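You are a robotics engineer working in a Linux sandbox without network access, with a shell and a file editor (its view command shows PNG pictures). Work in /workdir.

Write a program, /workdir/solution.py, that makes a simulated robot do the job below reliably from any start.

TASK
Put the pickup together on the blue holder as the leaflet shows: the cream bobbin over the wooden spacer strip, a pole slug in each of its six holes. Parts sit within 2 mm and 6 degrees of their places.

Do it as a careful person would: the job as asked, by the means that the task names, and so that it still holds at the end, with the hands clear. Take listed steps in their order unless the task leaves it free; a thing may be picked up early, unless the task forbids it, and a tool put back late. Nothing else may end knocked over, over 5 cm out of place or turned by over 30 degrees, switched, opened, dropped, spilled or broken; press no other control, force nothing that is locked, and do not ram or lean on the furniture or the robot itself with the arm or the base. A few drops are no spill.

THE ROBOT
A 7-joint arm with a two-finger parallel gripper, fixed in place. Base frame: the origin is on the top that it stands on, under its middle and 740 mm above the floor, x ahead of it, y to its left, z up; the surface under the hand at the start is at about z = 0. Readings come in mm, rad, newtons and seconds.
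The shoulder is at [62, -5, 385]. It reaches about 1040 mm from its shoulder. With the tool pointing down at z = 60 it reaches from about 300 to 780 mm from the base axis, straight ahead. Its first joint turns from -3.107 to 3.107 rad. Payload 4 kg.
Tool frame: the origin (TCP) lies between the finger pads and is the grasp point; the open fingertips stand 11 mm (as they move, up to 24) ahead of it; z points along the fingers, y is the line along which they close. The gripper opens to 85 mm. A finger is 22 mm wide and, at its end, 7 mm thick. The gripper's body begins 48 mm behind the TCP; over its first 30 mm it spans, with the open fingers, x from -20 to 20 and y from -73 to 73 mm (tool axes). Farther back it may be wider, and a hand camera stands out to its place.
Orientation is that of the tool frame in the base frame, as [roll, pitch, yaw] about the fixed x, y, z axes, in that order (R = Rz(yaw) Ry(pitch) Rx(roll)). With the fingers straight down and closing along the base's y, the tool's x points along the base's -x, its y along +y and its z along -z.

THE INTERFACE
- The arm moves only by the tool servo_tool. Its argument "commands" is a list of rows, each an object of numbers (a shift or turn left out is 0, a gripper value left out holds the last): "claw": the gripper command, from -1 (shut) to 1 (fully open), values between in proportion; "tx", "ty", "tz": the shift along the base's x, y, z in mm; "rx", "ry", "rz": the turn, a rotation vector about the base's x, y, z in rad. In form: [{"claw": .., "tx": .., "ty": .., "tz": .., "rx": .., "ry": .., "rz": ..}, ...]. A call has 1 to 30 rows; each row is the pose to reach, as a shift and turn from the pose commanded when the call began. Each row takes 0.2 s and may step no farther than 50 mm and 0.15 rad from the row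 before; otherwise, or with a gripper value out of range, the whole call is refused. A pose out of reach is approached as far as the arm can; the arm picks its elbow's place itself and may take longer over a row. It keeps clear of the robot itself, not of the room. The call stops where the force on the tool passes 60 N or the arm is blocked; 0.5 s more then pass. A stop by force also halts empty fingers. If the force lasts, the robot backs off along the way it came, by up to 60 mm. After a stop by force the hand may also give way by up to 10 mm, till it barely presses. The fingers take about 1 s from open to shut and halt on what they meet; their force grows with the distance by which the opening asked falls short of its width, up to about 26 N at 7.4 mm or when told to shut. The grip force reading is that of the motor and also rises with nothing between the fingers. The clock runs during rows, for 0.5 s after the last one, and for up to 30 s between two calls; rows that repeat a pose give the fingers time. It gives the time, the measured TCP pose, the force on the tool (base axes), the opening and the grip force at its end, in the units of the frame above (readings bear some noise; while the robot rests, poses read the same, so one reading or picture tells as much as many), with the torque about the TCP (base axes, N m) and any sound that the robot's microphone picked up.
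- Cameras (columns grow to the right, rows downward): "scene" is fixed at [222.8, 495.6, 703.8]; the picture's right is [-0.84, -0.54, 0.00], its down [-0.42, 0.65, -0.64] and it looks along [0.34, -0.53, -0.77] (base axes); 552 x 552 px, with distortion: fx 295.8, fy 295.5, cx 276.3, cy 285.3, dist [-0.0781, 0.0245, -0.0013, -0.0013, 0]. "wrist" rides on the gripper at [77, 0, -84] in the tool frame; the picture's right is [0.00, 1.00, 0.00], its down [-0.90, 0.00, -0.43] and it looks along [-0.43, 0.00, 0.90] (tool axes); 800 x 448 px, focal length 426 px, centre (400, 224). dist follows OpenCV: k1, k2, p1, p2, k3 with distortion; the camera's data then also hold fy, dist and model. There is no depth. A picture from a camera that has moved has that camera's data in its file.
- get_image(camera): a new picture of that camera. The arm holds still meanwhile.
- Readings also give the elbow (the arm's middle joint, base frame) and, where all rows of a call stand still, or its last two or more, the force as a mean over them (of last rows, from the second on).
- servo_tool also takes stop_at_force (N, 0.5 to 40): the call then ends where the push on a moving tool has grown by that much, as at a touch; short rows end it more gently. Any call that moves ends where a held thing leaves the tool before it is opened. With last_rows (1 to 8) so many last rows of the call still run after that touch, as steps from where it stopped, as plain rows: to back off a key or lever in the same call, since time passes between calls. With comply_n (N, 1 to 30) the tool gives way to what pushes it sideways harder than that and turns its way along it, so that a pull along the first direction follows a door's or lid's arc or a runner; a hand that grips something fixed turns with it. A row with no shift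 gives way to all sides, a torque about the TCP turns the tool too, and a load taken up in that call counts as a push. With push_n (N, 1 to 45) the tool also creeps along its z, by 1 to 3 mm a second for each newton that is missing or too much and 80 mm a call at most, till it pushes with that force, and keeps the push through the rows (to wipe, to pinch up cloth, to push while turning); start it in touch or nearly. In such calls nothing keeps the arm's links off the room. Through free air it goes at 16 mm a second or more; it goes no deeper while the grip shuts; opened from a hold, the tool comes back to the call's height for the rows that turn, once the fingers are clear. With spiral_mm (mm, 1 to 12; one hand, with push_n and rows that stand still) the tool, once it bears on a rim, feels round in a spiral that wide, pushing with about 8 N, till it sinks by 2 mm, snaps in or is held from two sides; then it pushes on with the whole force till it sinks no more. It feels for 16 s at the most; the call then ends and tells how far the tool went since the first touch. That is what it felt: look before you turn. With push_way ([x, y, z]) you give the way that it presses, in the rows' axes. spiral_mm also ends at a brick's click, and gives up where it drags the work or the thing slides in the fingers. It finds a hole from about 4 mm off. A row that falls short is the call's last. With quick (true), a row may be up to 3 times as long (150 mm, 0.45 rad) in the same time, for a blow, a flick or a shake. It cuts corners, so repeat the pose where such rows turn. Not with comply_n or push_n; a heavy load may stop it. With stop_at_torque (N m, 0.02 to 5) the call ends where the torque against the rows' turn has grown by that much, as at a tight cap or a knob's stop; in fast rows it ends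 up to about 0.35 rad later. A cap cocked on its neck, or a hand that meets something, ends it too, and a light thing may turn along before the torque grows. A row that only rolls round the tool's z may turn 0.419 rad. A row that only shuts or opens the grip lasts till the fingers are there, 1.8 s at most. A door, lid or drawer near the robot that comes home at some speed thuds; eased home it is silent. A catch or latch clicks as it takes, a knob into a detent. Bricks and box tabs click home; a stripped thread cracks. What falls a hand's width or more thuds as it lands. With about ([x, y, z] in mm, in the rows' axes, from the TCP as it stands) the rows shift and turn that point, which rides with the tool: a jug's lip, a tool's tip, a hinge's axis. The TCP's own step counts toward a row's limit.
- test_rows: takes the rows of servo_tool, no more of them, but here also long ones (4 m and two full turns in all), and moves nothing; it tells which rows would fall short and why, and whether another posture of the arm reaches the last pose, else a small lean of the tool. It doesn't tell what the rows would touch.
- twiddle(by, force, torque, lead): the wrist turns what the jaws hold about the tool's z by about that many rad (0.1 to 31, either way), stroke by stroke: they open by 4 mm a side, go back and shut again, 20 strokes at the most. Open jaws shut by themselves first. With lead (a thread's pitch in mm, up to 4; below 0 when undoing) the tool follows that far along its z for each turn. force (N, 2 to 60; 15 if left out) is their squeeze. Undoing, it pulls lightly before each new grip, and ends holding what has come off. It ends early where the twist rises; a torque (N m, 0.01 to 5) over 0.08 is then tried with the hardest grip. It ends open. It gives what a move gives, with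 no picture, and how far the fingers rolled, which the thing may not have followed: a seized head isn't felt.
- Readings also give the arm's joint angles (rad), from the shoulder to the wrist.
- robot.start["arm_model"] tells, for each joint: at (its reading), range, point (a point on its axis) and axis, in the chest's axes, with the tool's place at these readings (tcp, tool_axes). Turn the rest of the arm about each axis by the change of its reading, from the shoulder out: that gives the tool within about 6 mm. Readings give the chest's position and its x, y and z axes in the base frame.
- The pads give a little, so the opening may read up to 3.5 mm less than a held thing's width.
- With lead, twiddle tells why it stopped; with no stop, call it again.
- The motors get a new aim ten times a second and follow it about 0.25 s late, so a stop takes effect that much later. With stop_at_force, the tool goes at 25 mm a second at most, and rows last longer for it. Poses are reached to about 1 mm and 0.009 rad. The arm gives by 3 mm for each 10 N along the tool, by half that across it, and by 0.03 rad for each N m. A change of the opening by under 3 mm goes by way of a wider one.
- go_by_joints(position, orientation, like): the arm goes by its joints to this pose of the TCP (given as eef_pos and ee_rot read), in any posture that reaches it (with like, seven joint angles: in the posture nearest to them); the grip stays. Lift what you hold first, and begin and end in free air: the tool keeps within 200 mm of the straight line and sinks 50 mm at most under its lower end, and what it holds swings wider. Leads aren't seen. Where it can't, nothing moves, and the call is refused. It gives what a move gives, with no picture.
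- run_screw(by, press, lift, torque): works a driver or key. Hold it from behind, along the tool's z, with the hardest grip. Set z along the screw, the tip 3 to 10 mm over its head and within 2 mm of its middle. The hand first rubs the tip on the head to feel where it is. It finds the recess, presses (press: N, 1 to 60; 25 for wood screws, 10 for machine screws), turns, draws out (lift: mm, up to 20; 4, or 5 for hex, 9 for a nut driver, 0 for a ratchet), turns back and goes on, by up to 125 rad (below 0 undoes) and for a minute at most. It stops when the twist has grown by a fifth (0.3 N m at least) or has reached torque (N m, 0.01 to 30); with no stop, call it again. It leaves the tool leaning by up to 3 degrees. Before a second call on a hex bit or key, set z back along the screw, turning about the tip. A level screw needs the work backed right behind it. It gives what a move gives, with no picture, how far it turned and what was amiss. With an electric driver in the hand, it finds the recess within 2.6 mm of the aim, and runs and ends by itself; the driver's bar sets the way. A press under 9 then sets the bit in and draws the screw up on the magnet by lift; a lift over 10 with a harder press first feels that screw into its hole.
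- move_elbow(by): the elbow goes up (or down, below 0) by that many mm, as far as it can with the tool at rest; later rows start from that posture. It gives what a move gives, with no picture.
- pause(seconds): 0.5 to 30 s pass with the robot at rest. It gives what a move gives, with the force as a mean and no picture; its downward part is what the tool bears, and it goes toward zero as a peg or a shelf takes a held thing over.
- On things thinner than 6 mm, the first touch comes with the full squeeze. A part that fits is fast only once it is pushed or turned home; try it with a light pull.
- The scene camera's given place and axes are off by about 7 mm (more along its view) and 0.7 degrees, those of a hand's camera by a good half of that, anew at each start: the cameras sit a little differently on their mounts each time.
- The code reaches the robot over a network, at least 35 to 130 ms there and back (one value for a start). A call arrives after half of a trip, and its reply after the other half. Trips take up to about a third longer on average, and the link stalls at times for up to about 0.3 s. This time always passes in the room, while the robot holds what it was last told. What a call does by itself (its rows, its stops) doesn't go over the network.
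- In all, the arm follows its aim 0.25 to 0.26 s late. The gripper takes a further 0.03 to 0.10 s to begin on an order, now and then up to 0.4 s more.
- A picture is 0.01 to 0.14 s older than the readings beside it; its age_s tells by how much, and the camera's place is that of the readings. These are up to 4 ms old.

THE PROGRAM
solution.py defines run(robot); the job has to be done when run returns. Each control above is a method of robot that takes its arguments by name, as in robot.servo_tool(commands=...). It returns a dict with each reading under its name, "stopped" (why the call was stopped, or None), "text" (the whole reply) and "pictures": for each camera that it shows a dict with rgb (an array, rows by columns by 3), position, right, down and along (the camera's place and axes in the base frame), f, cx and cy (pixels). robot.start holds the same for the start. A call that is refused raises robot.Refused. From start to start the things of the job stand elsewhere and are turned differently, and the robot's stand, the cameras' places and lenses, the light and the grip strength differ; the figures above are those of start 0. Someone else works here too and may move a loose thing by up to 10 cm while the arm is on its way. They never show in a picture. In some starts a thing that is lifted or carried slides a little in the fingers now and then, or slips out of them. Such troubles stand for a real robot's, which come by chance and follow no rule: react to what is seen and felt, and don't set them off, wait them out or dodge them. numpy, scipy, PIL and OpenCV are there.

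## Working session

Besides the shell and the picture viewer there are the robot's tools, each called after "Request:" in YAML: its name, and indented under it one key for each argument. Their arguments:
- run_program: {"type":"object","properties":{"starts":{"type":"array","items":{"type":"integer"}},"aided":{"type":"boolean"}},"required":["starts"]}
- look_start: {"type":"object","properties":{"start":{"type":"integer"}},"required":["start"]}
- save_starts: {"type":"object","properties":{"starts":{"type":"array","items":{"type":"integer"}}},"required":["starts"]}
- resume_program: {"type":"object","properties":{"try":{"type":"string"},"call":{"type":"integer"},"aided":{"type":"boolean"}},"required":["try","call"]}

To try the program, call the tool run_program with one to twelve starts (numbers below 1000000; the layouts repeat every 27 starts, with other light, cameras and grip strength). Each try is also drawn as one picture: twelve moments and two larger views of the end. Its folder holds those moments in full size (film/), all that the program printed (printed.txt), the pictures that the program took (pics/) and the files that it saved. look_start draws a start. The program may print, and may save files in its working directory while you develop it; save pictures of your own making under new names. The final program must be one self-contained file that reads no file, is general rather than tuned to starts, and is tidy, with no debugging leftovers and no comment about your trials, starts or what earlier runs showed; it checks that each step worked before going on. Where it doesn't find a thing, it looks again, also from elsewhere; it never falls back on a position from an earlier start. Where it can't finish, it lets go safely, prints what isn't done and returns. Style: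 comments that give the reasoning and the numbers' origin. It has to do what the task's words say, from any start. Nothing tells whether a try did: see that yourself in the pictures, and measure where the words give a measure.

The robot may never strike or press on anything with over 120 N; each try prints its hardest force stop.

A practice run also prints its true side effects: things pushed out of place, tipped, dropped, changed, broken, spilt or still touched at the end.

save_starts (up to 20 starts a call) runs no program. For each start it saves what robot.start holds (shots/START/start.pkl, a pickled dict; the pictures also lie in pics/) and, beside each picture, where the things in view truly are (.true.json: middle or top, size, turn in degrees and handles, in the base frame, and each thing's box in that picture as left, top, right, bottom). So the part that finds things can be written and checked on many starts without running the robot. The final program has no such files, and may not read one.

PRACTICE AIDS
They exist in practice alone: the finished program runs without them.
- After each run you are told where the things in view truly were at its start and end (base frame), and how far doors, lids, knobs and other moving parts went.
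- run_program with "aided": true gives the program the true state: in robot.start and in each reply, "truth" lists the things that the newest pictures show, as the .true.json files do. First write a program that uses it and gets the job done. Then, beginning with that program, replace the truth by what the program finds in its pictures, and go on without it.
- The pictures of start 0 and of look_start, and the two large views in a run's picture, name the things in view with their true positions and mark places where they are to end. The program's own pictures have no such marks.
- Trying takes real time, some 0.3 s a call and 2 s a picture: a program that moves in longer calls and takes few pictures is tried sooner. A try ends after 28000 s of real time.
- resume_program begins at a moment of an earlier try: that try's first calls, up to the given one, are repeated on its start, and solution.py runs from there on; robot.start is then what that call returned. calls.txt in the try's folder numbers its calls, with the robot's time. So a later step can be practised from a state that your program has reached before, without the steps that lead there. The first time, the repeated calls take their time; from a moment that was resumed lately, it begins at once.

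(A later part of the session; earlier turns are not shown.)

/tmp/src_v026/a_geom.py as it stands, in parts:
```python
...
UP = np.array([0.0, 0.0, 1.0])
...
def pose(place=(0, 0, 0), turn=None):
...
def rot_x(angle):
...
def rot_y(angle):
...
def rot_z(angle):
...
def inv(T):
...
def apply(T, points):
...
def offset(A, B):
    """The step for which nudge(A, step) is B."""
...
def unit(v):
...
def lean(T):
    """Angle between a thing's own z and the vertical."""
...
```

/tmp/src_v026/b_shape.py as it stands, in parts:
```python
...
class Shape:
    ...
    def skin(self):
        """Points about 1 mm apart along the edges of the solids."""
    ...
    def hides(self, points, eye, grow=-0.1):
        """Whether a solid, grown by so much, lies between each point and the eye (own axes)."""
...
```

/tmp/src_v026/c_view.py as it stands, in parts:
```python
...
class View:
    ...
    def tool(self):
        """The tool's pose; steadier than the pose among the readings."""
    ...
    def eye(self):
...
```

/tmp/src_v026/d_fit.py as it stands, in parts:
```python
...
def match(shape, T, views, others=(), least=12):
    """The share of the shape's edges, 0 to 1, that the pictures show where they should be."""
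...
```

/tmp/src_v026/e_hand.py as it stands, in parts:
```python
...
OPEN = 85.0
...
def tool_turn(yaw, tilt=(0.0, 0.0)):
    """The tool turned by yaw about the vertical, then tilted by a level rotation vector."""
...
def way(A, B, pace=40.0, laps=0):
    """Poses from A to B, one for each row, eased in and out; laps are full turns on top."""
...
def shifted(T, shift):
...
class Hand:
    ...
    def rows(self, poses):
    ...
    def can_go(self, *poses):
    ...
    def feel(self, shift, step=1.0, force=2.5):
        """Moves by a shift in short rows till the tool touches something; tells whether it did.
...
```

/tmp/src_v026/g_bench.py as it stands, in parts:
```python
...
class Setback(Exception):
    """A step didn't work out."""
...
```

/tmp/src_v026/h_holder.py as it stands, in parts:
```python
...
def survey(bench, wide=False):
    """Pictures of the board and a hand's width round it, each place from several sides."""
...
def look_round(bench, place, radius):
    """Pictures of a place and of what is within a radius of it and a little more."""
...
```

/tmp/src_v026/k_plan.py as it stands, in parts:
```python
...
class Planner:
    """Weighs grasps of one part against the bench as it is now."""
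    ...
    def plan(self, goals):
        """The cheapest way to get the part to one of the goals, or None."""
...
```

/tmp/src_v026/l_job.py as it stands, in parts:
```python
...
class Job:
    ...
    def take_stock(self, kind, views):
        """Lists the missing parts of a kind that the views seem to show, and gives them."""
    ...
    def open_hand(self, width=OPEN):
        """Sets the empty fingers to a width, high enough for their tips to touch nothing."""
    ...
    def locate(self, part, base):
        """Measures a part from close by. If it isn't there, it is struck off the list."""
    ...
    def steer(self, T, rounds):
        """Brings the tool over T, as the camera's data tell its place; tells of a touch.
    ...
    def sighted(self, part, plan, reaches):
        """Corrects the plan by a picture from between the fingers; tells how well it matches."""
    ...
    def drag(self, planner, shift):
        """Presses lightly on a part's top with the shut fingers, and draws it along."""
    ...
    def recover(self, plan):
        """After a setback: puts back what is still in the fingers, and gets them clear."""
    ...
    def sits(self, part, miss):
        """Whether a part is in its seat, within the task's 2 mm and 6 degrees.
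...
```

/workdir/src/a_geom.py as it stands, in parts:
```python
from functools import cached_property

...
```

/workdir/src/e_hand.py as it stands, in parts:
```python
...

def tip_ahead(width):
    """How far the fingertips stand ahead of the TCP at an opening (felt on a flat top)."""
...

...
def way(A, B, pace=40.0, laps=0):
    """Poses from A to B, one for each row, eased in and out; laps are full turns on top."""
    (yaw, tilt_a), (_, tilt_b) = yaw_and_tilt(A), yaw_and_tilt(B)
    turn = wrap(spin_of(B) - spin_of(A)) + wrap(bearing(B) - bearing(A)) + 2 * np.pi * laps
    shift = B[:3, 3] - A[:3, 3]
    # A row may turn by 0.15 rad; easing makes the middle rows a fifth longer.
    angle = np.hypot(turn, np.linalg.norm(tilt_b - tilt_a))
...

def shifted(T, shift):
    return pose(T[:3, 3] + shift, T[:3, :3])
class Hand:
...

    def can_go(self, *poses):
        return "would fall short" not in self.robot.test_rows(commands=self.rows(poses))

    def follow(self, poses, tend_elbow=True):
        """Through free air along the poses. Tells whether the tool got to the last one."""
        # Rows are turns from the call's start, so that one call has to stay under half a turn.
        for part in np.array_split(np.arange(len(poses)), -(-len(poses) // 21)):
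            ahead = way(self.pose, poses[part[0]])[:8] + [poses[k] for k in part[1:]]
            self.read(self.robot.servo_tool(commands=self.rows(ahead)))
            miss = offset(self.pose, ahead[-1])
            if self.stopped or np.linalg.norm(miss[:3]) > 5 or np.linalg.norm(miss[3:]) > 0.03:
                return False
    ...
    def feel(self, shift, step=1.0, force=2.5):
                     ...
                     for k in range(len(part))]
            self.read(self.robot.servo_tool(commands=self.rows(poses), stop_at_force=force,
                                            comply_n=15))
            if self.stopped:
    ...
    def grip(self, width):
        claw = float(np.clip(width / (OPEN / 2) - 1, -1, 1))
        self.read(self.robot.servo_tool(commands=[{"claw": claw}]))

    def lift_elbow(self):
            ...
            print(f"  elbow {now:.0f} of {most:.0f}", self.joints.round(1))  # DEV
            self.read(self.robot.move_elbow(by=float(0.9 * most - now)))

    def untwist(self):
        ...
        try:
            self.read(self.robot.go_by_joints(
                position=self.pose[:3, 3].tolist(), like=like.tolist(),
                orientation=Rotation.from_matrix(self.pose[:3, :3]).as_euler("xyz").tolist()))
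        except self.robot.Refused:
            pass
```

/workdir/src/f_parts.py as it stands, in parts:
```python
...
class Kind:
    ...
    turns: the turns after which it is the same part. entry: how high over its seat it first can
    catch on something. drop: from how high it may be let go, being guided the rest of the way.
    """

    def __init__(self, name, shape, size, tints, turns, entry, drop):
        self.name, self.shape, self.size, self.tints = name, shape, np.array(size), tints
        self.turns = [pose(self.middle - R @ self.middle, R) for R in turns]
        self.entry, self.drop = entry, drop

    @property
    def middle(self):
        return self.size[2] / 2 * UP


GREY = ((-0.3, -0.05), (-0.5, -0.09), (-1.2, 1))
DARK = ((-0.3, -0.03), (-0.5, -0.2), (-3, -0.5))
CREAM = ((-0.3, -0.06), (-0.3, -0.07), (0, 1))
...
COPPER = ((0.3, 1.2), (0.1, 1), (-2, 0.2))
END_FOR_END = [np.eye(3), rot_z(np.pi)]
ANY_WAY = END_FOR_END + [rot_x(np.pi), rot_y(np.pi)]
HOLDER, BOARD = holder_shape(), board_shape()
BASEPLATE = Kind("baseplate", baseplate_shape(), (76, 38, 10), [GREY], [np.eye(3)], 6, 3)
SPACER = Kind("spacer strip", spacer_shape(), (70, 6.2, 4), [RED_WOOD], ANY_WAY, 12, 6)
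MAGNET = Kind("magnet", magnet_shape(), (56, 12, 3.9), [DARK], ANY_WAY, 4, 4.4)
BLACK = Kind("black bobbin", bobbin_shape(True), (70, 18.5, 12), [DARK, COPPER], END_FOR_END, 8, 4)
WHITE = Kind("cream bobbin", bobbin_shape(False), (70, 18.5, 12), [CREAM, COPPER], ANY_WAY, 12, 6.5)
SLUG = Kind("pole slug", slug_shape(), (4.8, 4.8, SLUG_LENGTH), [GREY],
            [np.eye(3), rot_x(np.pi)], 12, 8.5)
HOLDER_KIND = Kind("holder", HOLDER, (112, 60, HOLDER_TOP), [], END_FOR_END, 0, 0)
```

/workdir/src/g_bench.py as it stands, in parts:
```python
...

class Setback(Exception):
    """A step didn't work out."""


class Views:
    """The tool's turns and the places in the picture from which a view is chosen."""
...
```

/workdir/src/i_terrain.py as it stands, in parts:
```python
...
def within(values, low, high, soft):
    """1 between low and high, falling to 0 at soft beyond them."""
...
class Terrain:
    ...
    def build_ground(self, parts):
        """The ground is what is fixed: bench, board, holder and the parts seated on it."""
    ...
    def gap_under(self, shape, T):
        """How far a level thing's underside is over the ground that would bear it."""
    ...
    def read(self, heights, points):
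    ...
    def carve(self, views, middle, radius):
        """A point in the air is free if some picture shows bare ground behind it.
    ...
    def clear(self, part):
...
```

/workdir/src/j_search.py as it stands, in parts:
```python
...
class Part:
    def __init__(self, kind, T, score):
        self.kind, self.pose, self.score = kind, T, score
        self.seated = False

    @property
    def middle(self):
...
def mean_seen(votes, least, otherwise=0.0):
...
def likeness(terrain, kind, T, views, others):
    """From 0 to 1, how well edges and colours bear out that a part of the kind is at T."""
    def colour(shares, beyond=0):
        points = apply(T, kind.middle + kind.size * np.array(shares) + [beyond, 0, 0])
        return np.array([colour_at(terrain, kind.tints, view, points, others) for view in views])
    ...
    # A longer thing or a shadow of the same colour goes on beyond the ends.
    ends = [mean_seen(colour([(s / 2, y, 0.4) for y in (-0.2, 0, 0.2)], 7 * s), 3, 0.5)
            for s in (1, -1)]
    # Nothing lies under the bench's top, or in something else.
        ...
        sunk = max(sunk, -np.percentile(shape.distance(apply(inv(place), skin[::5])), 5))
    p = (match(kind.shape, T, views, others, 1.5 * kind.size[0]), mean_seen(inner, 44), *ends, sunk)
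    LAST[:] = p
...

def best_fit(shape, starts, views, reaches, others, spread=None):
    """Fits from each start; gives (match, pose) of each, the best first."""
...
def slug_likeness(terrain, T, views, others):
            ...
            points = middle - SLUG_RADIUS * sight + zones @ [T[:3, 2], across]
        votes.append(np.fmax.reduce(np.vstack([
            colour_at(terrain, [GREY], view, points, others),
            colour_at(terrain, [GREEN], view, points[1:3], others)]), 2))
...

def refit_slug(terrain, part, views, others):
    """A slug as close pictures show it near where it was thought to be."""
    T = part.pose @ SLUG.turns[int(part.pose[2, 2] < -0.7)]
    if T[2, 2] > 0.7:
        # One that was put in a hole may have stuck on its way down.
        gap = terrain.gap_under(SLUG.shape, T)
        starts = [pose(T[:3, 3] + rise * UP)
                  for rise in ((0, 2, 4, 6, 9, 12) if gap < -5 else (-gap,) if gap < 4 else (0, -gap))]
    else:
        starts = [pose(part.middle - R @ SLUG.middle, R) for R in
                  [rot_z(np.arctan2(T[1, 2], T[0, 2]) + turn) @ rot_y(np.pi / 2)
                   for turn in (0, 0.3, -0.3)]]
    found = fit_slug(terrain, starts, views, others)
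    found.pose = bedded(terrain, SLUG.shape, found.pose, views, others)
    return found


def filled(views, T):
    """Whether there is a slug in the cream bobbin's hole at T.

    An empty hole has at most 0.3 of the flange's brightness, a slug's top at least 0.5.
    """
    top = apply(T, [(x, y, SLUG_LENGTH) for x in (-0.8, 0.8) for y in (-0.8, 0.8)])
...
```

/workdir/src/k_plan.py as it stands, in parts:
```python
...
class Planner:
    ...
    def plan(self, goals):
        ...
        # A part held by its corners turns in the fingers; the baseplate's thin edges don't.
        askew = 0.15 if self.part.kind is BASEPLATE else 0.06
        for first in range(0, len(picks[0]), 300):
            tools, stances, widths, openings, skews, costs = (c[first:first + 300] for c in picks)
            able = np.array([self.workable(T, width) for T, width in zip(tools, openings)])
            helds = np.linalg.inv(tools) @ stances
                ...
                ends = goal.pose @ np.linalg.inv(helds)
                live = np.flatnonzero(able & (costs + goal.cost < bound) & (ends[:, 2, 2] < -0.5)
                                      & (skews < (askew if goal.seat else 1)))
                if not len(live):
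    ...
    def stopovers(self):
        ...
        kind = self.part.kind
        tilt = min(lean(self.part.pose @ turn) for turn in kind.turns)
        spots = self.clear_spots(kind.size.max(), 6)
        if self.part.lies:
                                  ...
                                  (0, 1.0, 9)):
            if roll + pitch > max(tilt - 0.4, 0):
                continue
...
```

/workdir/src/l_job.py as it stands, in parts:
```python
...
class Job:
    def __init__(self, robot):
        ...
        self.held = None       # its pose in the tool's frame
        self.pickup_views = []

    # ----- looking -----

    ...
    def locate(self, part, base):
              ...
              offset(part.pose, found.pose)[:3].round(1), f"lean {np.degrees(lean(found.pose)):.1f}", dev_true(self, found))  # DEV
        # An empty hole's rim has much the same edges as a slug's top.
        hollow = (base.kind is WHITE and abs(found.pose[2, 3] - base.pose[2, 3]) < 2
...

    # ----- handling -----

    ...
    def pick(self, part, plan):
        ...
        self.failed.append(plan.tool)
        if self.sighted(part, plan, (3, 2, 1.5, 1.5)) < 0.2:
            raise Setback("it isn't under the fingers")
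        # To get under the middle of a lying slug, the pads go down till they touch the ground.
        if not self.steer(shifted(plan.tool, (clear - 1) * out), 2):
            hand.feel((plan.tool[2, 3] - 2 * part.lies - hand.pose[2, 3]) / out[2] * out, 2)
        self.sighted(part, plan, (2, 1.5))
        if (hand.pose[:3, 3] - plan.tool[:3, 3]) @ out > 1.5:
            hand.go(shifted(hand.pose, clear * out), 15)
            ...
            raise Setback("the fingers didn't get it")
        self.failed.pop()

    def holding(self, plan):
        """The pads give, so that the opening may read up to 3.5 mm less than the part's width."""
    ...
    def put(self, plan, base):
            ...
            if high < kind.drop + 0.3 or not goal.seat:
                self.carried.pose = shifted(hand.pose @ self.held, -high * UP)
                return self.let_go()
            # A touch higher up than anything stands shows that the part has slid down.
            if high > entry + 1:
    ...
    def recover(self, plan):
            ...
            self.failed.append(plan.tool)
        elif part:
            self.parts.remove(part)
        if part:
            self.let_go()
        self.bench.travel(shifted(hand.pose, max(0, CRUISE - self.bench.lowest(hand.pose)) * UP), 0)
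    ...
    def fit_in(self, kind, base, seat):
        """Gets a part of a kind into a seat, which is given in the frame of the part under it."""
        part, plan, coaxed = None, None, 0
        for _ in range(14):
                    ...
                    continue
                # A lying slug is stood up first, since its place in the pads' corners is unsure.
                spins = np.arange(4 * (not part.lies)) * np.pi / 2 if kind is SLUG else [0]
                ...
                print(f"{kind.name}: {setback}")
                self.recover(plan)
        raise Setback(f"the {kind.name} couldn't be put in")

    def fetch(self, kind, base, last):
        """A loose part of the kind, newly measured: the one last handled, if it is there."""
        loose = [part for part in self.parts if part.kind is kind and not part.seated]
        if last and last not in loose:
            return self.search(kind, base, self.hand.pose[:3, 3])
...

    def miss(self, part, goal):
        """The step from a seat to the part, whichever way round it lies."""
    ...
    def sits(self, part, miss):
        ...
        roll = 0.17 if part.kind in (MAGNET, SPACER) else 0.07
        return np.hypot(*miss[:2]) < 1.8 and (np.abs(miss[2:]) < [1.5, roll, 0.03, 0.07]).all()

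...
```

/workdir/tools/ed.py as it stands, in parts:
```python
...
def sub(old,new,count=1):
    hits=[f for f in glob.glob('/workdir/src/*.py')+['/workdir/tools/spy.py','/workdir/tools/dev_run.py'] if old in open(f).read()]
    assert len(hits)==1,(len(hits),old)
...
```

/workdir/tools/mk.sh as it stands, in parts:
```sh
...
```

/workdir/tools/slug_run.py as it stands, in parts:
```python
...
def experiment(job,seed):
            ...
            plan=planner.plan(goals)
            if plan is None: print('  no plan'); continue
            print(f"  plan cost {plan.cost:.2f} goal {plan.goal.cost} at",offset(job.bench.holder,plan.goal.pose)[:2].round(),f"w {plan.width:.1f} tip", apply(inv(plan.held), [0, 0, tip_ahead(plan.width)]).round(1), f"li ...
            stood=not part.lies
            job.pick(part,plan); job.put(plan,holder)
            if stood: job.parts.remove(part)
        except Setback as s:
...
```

```bash
cd /workdir; cat > /tmp/e.py <<'E'
import sys; sys.path.insert(0,'/workdir/tools')
from ed import *
# --- likeness tidy
between('''    p = (match(kind.shape, T, views, others, 1.5''','def best_fit(','''    return (match(kind.shape, T, views, others, 1.5 * kind.size[0]) * within(sunk, -np.inf, 2.5, 3)
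            * min(1, 0.2 + mean_seen(inner, 44)) * (1 - 0.4 * max(ends)))


''')
sub('''    ends = [mean_seen(colour([(s / 2, y, 0.4) for y in (-0.2, 0, 0.2)], 7 * s), 3, 0.5)
            for s in (1, -1)]''','''    beyond = kind.shape.skin[:, 0].max() + 7
    ends = [mean_seen(colour([(0, y, 0.4) for y in (-0.2, 0, 0.2)], s * beyond), 3, 0.5)
            for s in (1, -1)]''')
sub('''    def colour(shares, beyond=0):
        points = apply(T, kind.middle + kind.size * np.array(shares) + [beyond, 0, 0])''','''    def colour(shares, along=0):
        points = apply(T, kind.middle + kind.size * np.array(shares) + [along, 0, 0])''')
# slug beside/on known parts
sub('''        votes.append(np.fmax.reduce(np.vstack([
            colour_at(''','''        # Known parts that show beside it don't count: the sides' points are put behind those.
        for shape, place in others[2:]:
            behind = view.eye + 1.3 * (points[1:] - view.eye)
            covered = shape.hides(apply(inv(place), behind.reshape(-1, 3)),
                                  apply(inv(place), view.eye)).reshape(4, 3, 5)
            points[1:][covered] = behind[covered]
        votes.append(np.fmax.reduce(np.vstack([
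            colour_at(''')
between('def refit_slug(','def filled(','''def refit_slug(terrain, part, views, others):
    """A slug as close pictures show it near where it was thought to be."""
    T = part.pose @ SLUG.turns[int(part.pose[2, 2] < -0.7)]
    if part.placed:
        # It may have stuck on its way down the hole, whose rim has much the same edges as its top.
        score, found = best_fit(SLUG.shape, [pose(T[:3, 3] + rise * UP) for rise in range(0, 13, 2)],
                                views, (4, 3, 2, 1.5, 1.5), others, [3, 3, 1, 0.002, 0.002, 0.002])[0]
        found[2, 3] = max(found[2, 3], T[2, 3])
        return Part(SLUG, found, score * filled(views, found))
    if T[2, 2] > 0.7:
        gap = terrain.gap_under(SLUG.shape, T)
        starts = [pose(T[:3, 3] - drop * UP) for drop in ((gap,) if abs(gap) < 4 else (0, gap))]
    else:
        starts = [pose(part.middle - R @ SLUG.middle, R) for R in
                  [rot_z(np.arctan2(T[1, 2], T[0, 2]) + turn) @ rot_y(np.pi / 2)
                   for turn in (0, 0.3, -0.3)]]
    found = fit_slug(terrain, starts, views, others)
    found.pose = bedded(terrain, SLUG.shape, found.pose, views, others)
    return found


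''')
sub('''        self.seated = False

''','''        self.placed = False    # let go over its seat
        self.seated = False    # and seen to be in it
        self.troubles = 0      # tries since it was last in the fingers

''')
# kinds
sub('''    catch on something. drop: from how high it may be let go, being guided the rest of the way.
    """

    def __init__(self, name, shape, size, tints, turns, entry, drop):''','''    catch on something. drop: from how high it may be let go, being guided the rest of the way.
    least: the likeness (see likeness()) that close pictures give it, and not its look-alikes.
    """

    def __init__(self, name, shape, size, tints, turns, entry, drop, least):''')
sub('self.entry, self.drop = entry, drop','self.entry, self.drop, self.least = entry, drop, least')
sub('[np.eye(3)], 6, 3)','[np.eye(3)], 6, 3, 0.3)')
sub('ANY_WAY, 12, 6)','ANY_WAY, 12, 6, 0.33)')
sub('ANY_WAY, 4, 4.4)','ANY_WAY, 4, 4.4, 0.42)')
sub('[DARK, COPPER], END_FOR_END, 8, 4)','[DARK, COPPER], END_FOR_END,\n             8, 4, 0.28)')
sub('[CREAM, COPPER], ANY_WAY, 12, 6.5)','[CREAM, COPPER], ANY_WAY,\n             12, 6.5, 0.33)')
sub('rot_x(np.pi)], 12, 8.5)','rot_x(np.pi)], 12, 8.5, 0.21)')
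sub('END_FOR_END, 0, 0)','END_FOR_END, 0, 0, 0)')
# way / follow
between('''    # A row may turn by 0.15 rad; easing''','def shifted(','''    count = int(np.ceil(max(np.linalg.norm(shift) / pace, abs(turn) / 0.115, 1e-6)))
    while True:
        share = np.arange(count + 1) / count
        share -= 0.2 * np.sin(2 * np.pi * share) / (2 * np.pi)
        poses = [pose(A[:3, 3] + s * shift, tool_turn(yaw + s * turn, tilt + s * (tilt_b - tilt)))
                 for s in share]
        # A row may turn by 0.15 rad.
        most = max(np.linalg.norm(offset(*pair)[3:]) for pair in zip(poses, poses[1:]))
        if most < 0.14:
            return poses[1:]
        count = int(count * most / 0.14) + 1


''')
sub('(yaw, tilt_a), (_, tilt_b) = yaw','(yaw, tilt), (_, tilt_b) = yaw')
between('''        # Rows are turns from the call's start''','''            miss = offset(self.pose, ahead[-1])''','''        while poses:
            # Rows are turns from the call's start, so that one call has to stay under half a turn.
            poses = way(self.pose, poses[0], 48) + poses[1:]
            count = int(np.ceil(len(poses) / np.ceil(len(poses) / 21)))
            ahead, poses = poses[:count], poses[count:]
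            self.servo(self.rows(ahead))
''')
sub('''    def can_go(self, *poses):
        return "would fall short" not in self.robot.test_rows(commands=self.rows(poses))
''','''    def servo(self, rows, **options):
        try:
            self.read(self.robot.servo_tool(commands=rows, **options))
        except self.robot.Refused as refusal:
            raise Setback(str(refusal)) from refusal
''')
sub('''            self.read(self.robot.servo_tool(commands=self.rows(poses), stop_at_force=force,
                                            comply_n=15))''','''            self.servo(self.rows(poses), stop_at_force=force, comply_n=15)''')
sub('''        self.read(self.robot.servo_tool(
            commands=self.rows([shifted(self.pose, share * shift) for share in shares]),
            push_n=force))''','''        self.servo(self.rows([shifted(self.pose, share * shift) for share in shares]), push_n=force)''')
sub('''        self.read(self.robot.servo_tool(commands=[{"claw": claw}]))''','''        self.servo([{"claw": claw}])''')
sub('''class Setback(Exception):
    """A step didn't work out."""


''','')
sub('''def tip_ahead(width):''','''class Setback(Exception):
    """A step didn't work out."""


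def tip_ahead(width):''')
sub('''            self.read(self.robot.move_elbow(by=float(0.9 * most - now)))''','''            with suppress(self.robot.Refused):
                self.read(self.robot.move_elbow(by=float(0.9 * most - now)))''')
sub('''        try:
            self.read(self.robot.go_by_joints(''','''        with suppress(self.robot.Refused):
            self.read(self.robot.go_by_joints(''')
sub('''        except self.robot.Refused:
            pass
''','')
sub('from functools import cached_property','from contextlib import suppress\nfrom functools import cached_property')
# planner: magnet
sub('''        askew = 0.15 if self.part.kind is BASEPLATE else 0.06
''','''        askew = 0.15 if self.part.kind is BASEPLATE else 0.06
        # The magnet falls the last 3 mm into a slot with 1 mm of play: the pads have to centre it.
        widest = 20 if self.part.kind is MAGNET else OPEN
''')
sub('''                live = np.flatnonzero(able & (costs + goal.cost < bound) & (ends[:, 2, 2] < -0.5)
                                      & (skews < (askew if goal.seat else 1)))''','''                live = np.flatnonzero(able & (costs + goal.cost < bound) & (ends[:, 2, 2] < -0.5)
                                      & ((skews < askew) & (widths < widest) | (not goal.seat)))''')
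# job
sub('''        self.pickup_views = []

''','''        self.lost = None       # where a part has gone missing
        self.pickup_views = []

''')
between('''        # An empty hole's rim has much the same edges as a slug's top.''','''    # ----- handling -----''','''        if len(views) < 2 or found.score < part.kind.least:
            self.parts.remove(part)
            return False
        part.pose, part.score = found.pose, found.score
        self.terrain.carve(views, part.middle, 75)
        return True

    def search(self, kind, base, views):
        """Looks for missing parts in new pictures; gives the first that close ones bear out."""
        self.terrain.carve(views, base.middle, 700)
        for _ in range(3):
            found = self.take_stock(kind, views)
            print("  search", len(views), [(p.middle.round(), round(p.score, 2)) for p in found])  # DEV
            if not found:
                break
            if self.locate(found[0], base):
                return found[0]
            self.ghosts.append(found[0])
            self.parts = [part for part in self.parts if part not in found]
        return None

    def fetch(self, kind, base, last):
        """A loose part of the kind, newly measured: the one last handled, if it is there."""
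        bench = self.bench
        while True:
            if self.lost is not None:
                place, self.lost = self.lost * [1, 1, 0], None
                self.open_hand()
                part = self.search(kind, base, look_round(bench, place, 70))
                if part:
                    return part
            loose = [part for part in self.parts if part.kind is kind and not part.seated]
            if not loose:
                break
            part = max(loose, key=lambda p: (p is last) + p.score - 0.3 * p.lies - 0.4 * p.troubles)
            if self.locate(part, base):
                return part
            self.lost = part.middle
        self.open_hand()
        for wide in (False, True):
            part = self.search(kind, base, survey(bench, wide))
            if part:
                return part
        self.ghosts.clear()
        self.searches += 1
        raise Setback("it wasn't found")

''')
sub('''        self.pickup_views = []

''','''        self.searches = 0      # of the whole bench, in vain
        self.pickup_views = []

''')
between('''    def fetch(self, kind, base, last):
        """A loose part of the kind, newly measured: the one last handled, if it is there."""
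        loose =''','    def miss(','')
sub('''        elif part:
            self.parts.remove(part)
''','''        elif part:
            self.parts.remove(part)
            self.lost = hand.pose[:3, 3]
''')
sub('''        self.failed.pop()
''','''        self.failed.pop()
        part.troubles, part.placed = 0, False
''')
sub('''                self.carried.pose = shifted(hand.pose @ self.held, -high * UP)
''','''                self.carried.pose = shifted(hand.pose @ self.held, -high * UP)
                self.carried.placed = goal.seat
''')
sub('''        # To get under the middle of a lying slug, the pads go down till they touch the ground.
        if not self.steer(shifted(plan.tool, (clear - 1) * out), 2):
            hand.feel((plan.tool[2, 3] - 2 * part.lies - hand.pose[2, 3]) / out[2] * out, 2)''','''        # To get under the middle of a lying slug, the pads go down till they touch the ground.
        # So they do by a thin part that leans, whose edges' heights are less sure.
        deeper = 2 * (part.lies or part.kind.size[2] < 5 and part.tilt > 0.03)
        if not self.steer(shifted(plan.tool, (clear - 1) * out), 2):
            hand.feel((plan.tool[2, 3] - deeper - hand.pose[2, 3]) / out[2] * out, 2)''')
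sub('''        if self.sighted(part, plan, (3, 2, 1.5, 1.5)) < 0.2:''','''        if self.sighted(part, plan, (3, 2, 1.5, 1.5)) < 0.4 * part.kind.least:''')
sub('''    @property
    def solid(self):''','''    @property
    def tilt(self):
        """How far it is from the right way up."""
        return min(lean(self.pose @ turn) for turn in self.kind.turns)

    @property
    def solid(self):''')
sub('''        tilt = min(lean(self.part.pose @ turn) for turn in kind.turns)
''','')
sub('if roll + pitch > max(tilt - 0.4, 0):','if roll + pitch > max(self.part.tilt - 0.4, 0):')
between('''        part, plan, coaxed = None, None, 0''','''                # A lying slug is stood up first''','''        part, plan, coaxed, self.searches = None, None, 0, 0
        for _ in range(16):
            try:
                print(f"== {kind.name} call {self.hand.robot.calls} t {self.hand.reply['clock']:.0f}")  # DEV
                part = self.fetch(kind, base, part)
                goal = base.pose @ seat
                miss = self.miss(part, goal)
                if self.sits(part, miss):
                    # It rests on level faces, which tells its height better than the pictures do.
                    part.pose, part.seated = goal @ pose([*miss[:2], 0], rot_z(miss[5])), True
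                    self.terrain.build_ground(self.parts)
                    return part
                planner = Planner(self.bench, self.terrain, part, self.parts, self.failed)
                if np.hypot(*miss[:2]) < 4 and miss[2] < 10 and coaxed < 2:
                    # The pads give by about 1 mm before the part follows.
                    coaxed += 1
                    self.drag(planner, goal[:3, :2] @ -(miss[:2] + unit(miss[:2])))
                    continue
                part.troubles += 1
''')
sub('''                if plan is None:
                    self.drag(''','''                if plan is None:
                    # Drawn along on the pickup, it would take the other parts with it.
                    if self.terrain.read(self.terrain.ground, part.middle) > base_top + 3:
                        raise Setback("the fingers have no room at it")
                    self.drag('''.replace('base_top + 3','BOARD_TOP + 20'))
sub('''                self.recover(plan)
        raise''','''                self.recover(plan)
                if part in self.parts and part.troubles > 2 and part.score < kind.least + 0.1:
                    self.parts.remove(part)
                    self.ghosts.append(part)
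                if self.searches == 2:
                    break
        raise''')
sub('''        return np.hypot(*miss[:2]) < 1.8 and (np.abs(miss[2:]) < [1.5, roll, 0.03, 0.07]).all()''','''        return (np.hypot(*miss[:2]) < 1.8 and -2.5 < miss[2] < 1.5
                and (np.abs(miss[3:]) < [roll, 0.03, 0.07]).all())''')
E
python3 /tmp/e.py && tools/mk.sh tools/spy.py tools/dev_run.py
```

```text
(no output)
```

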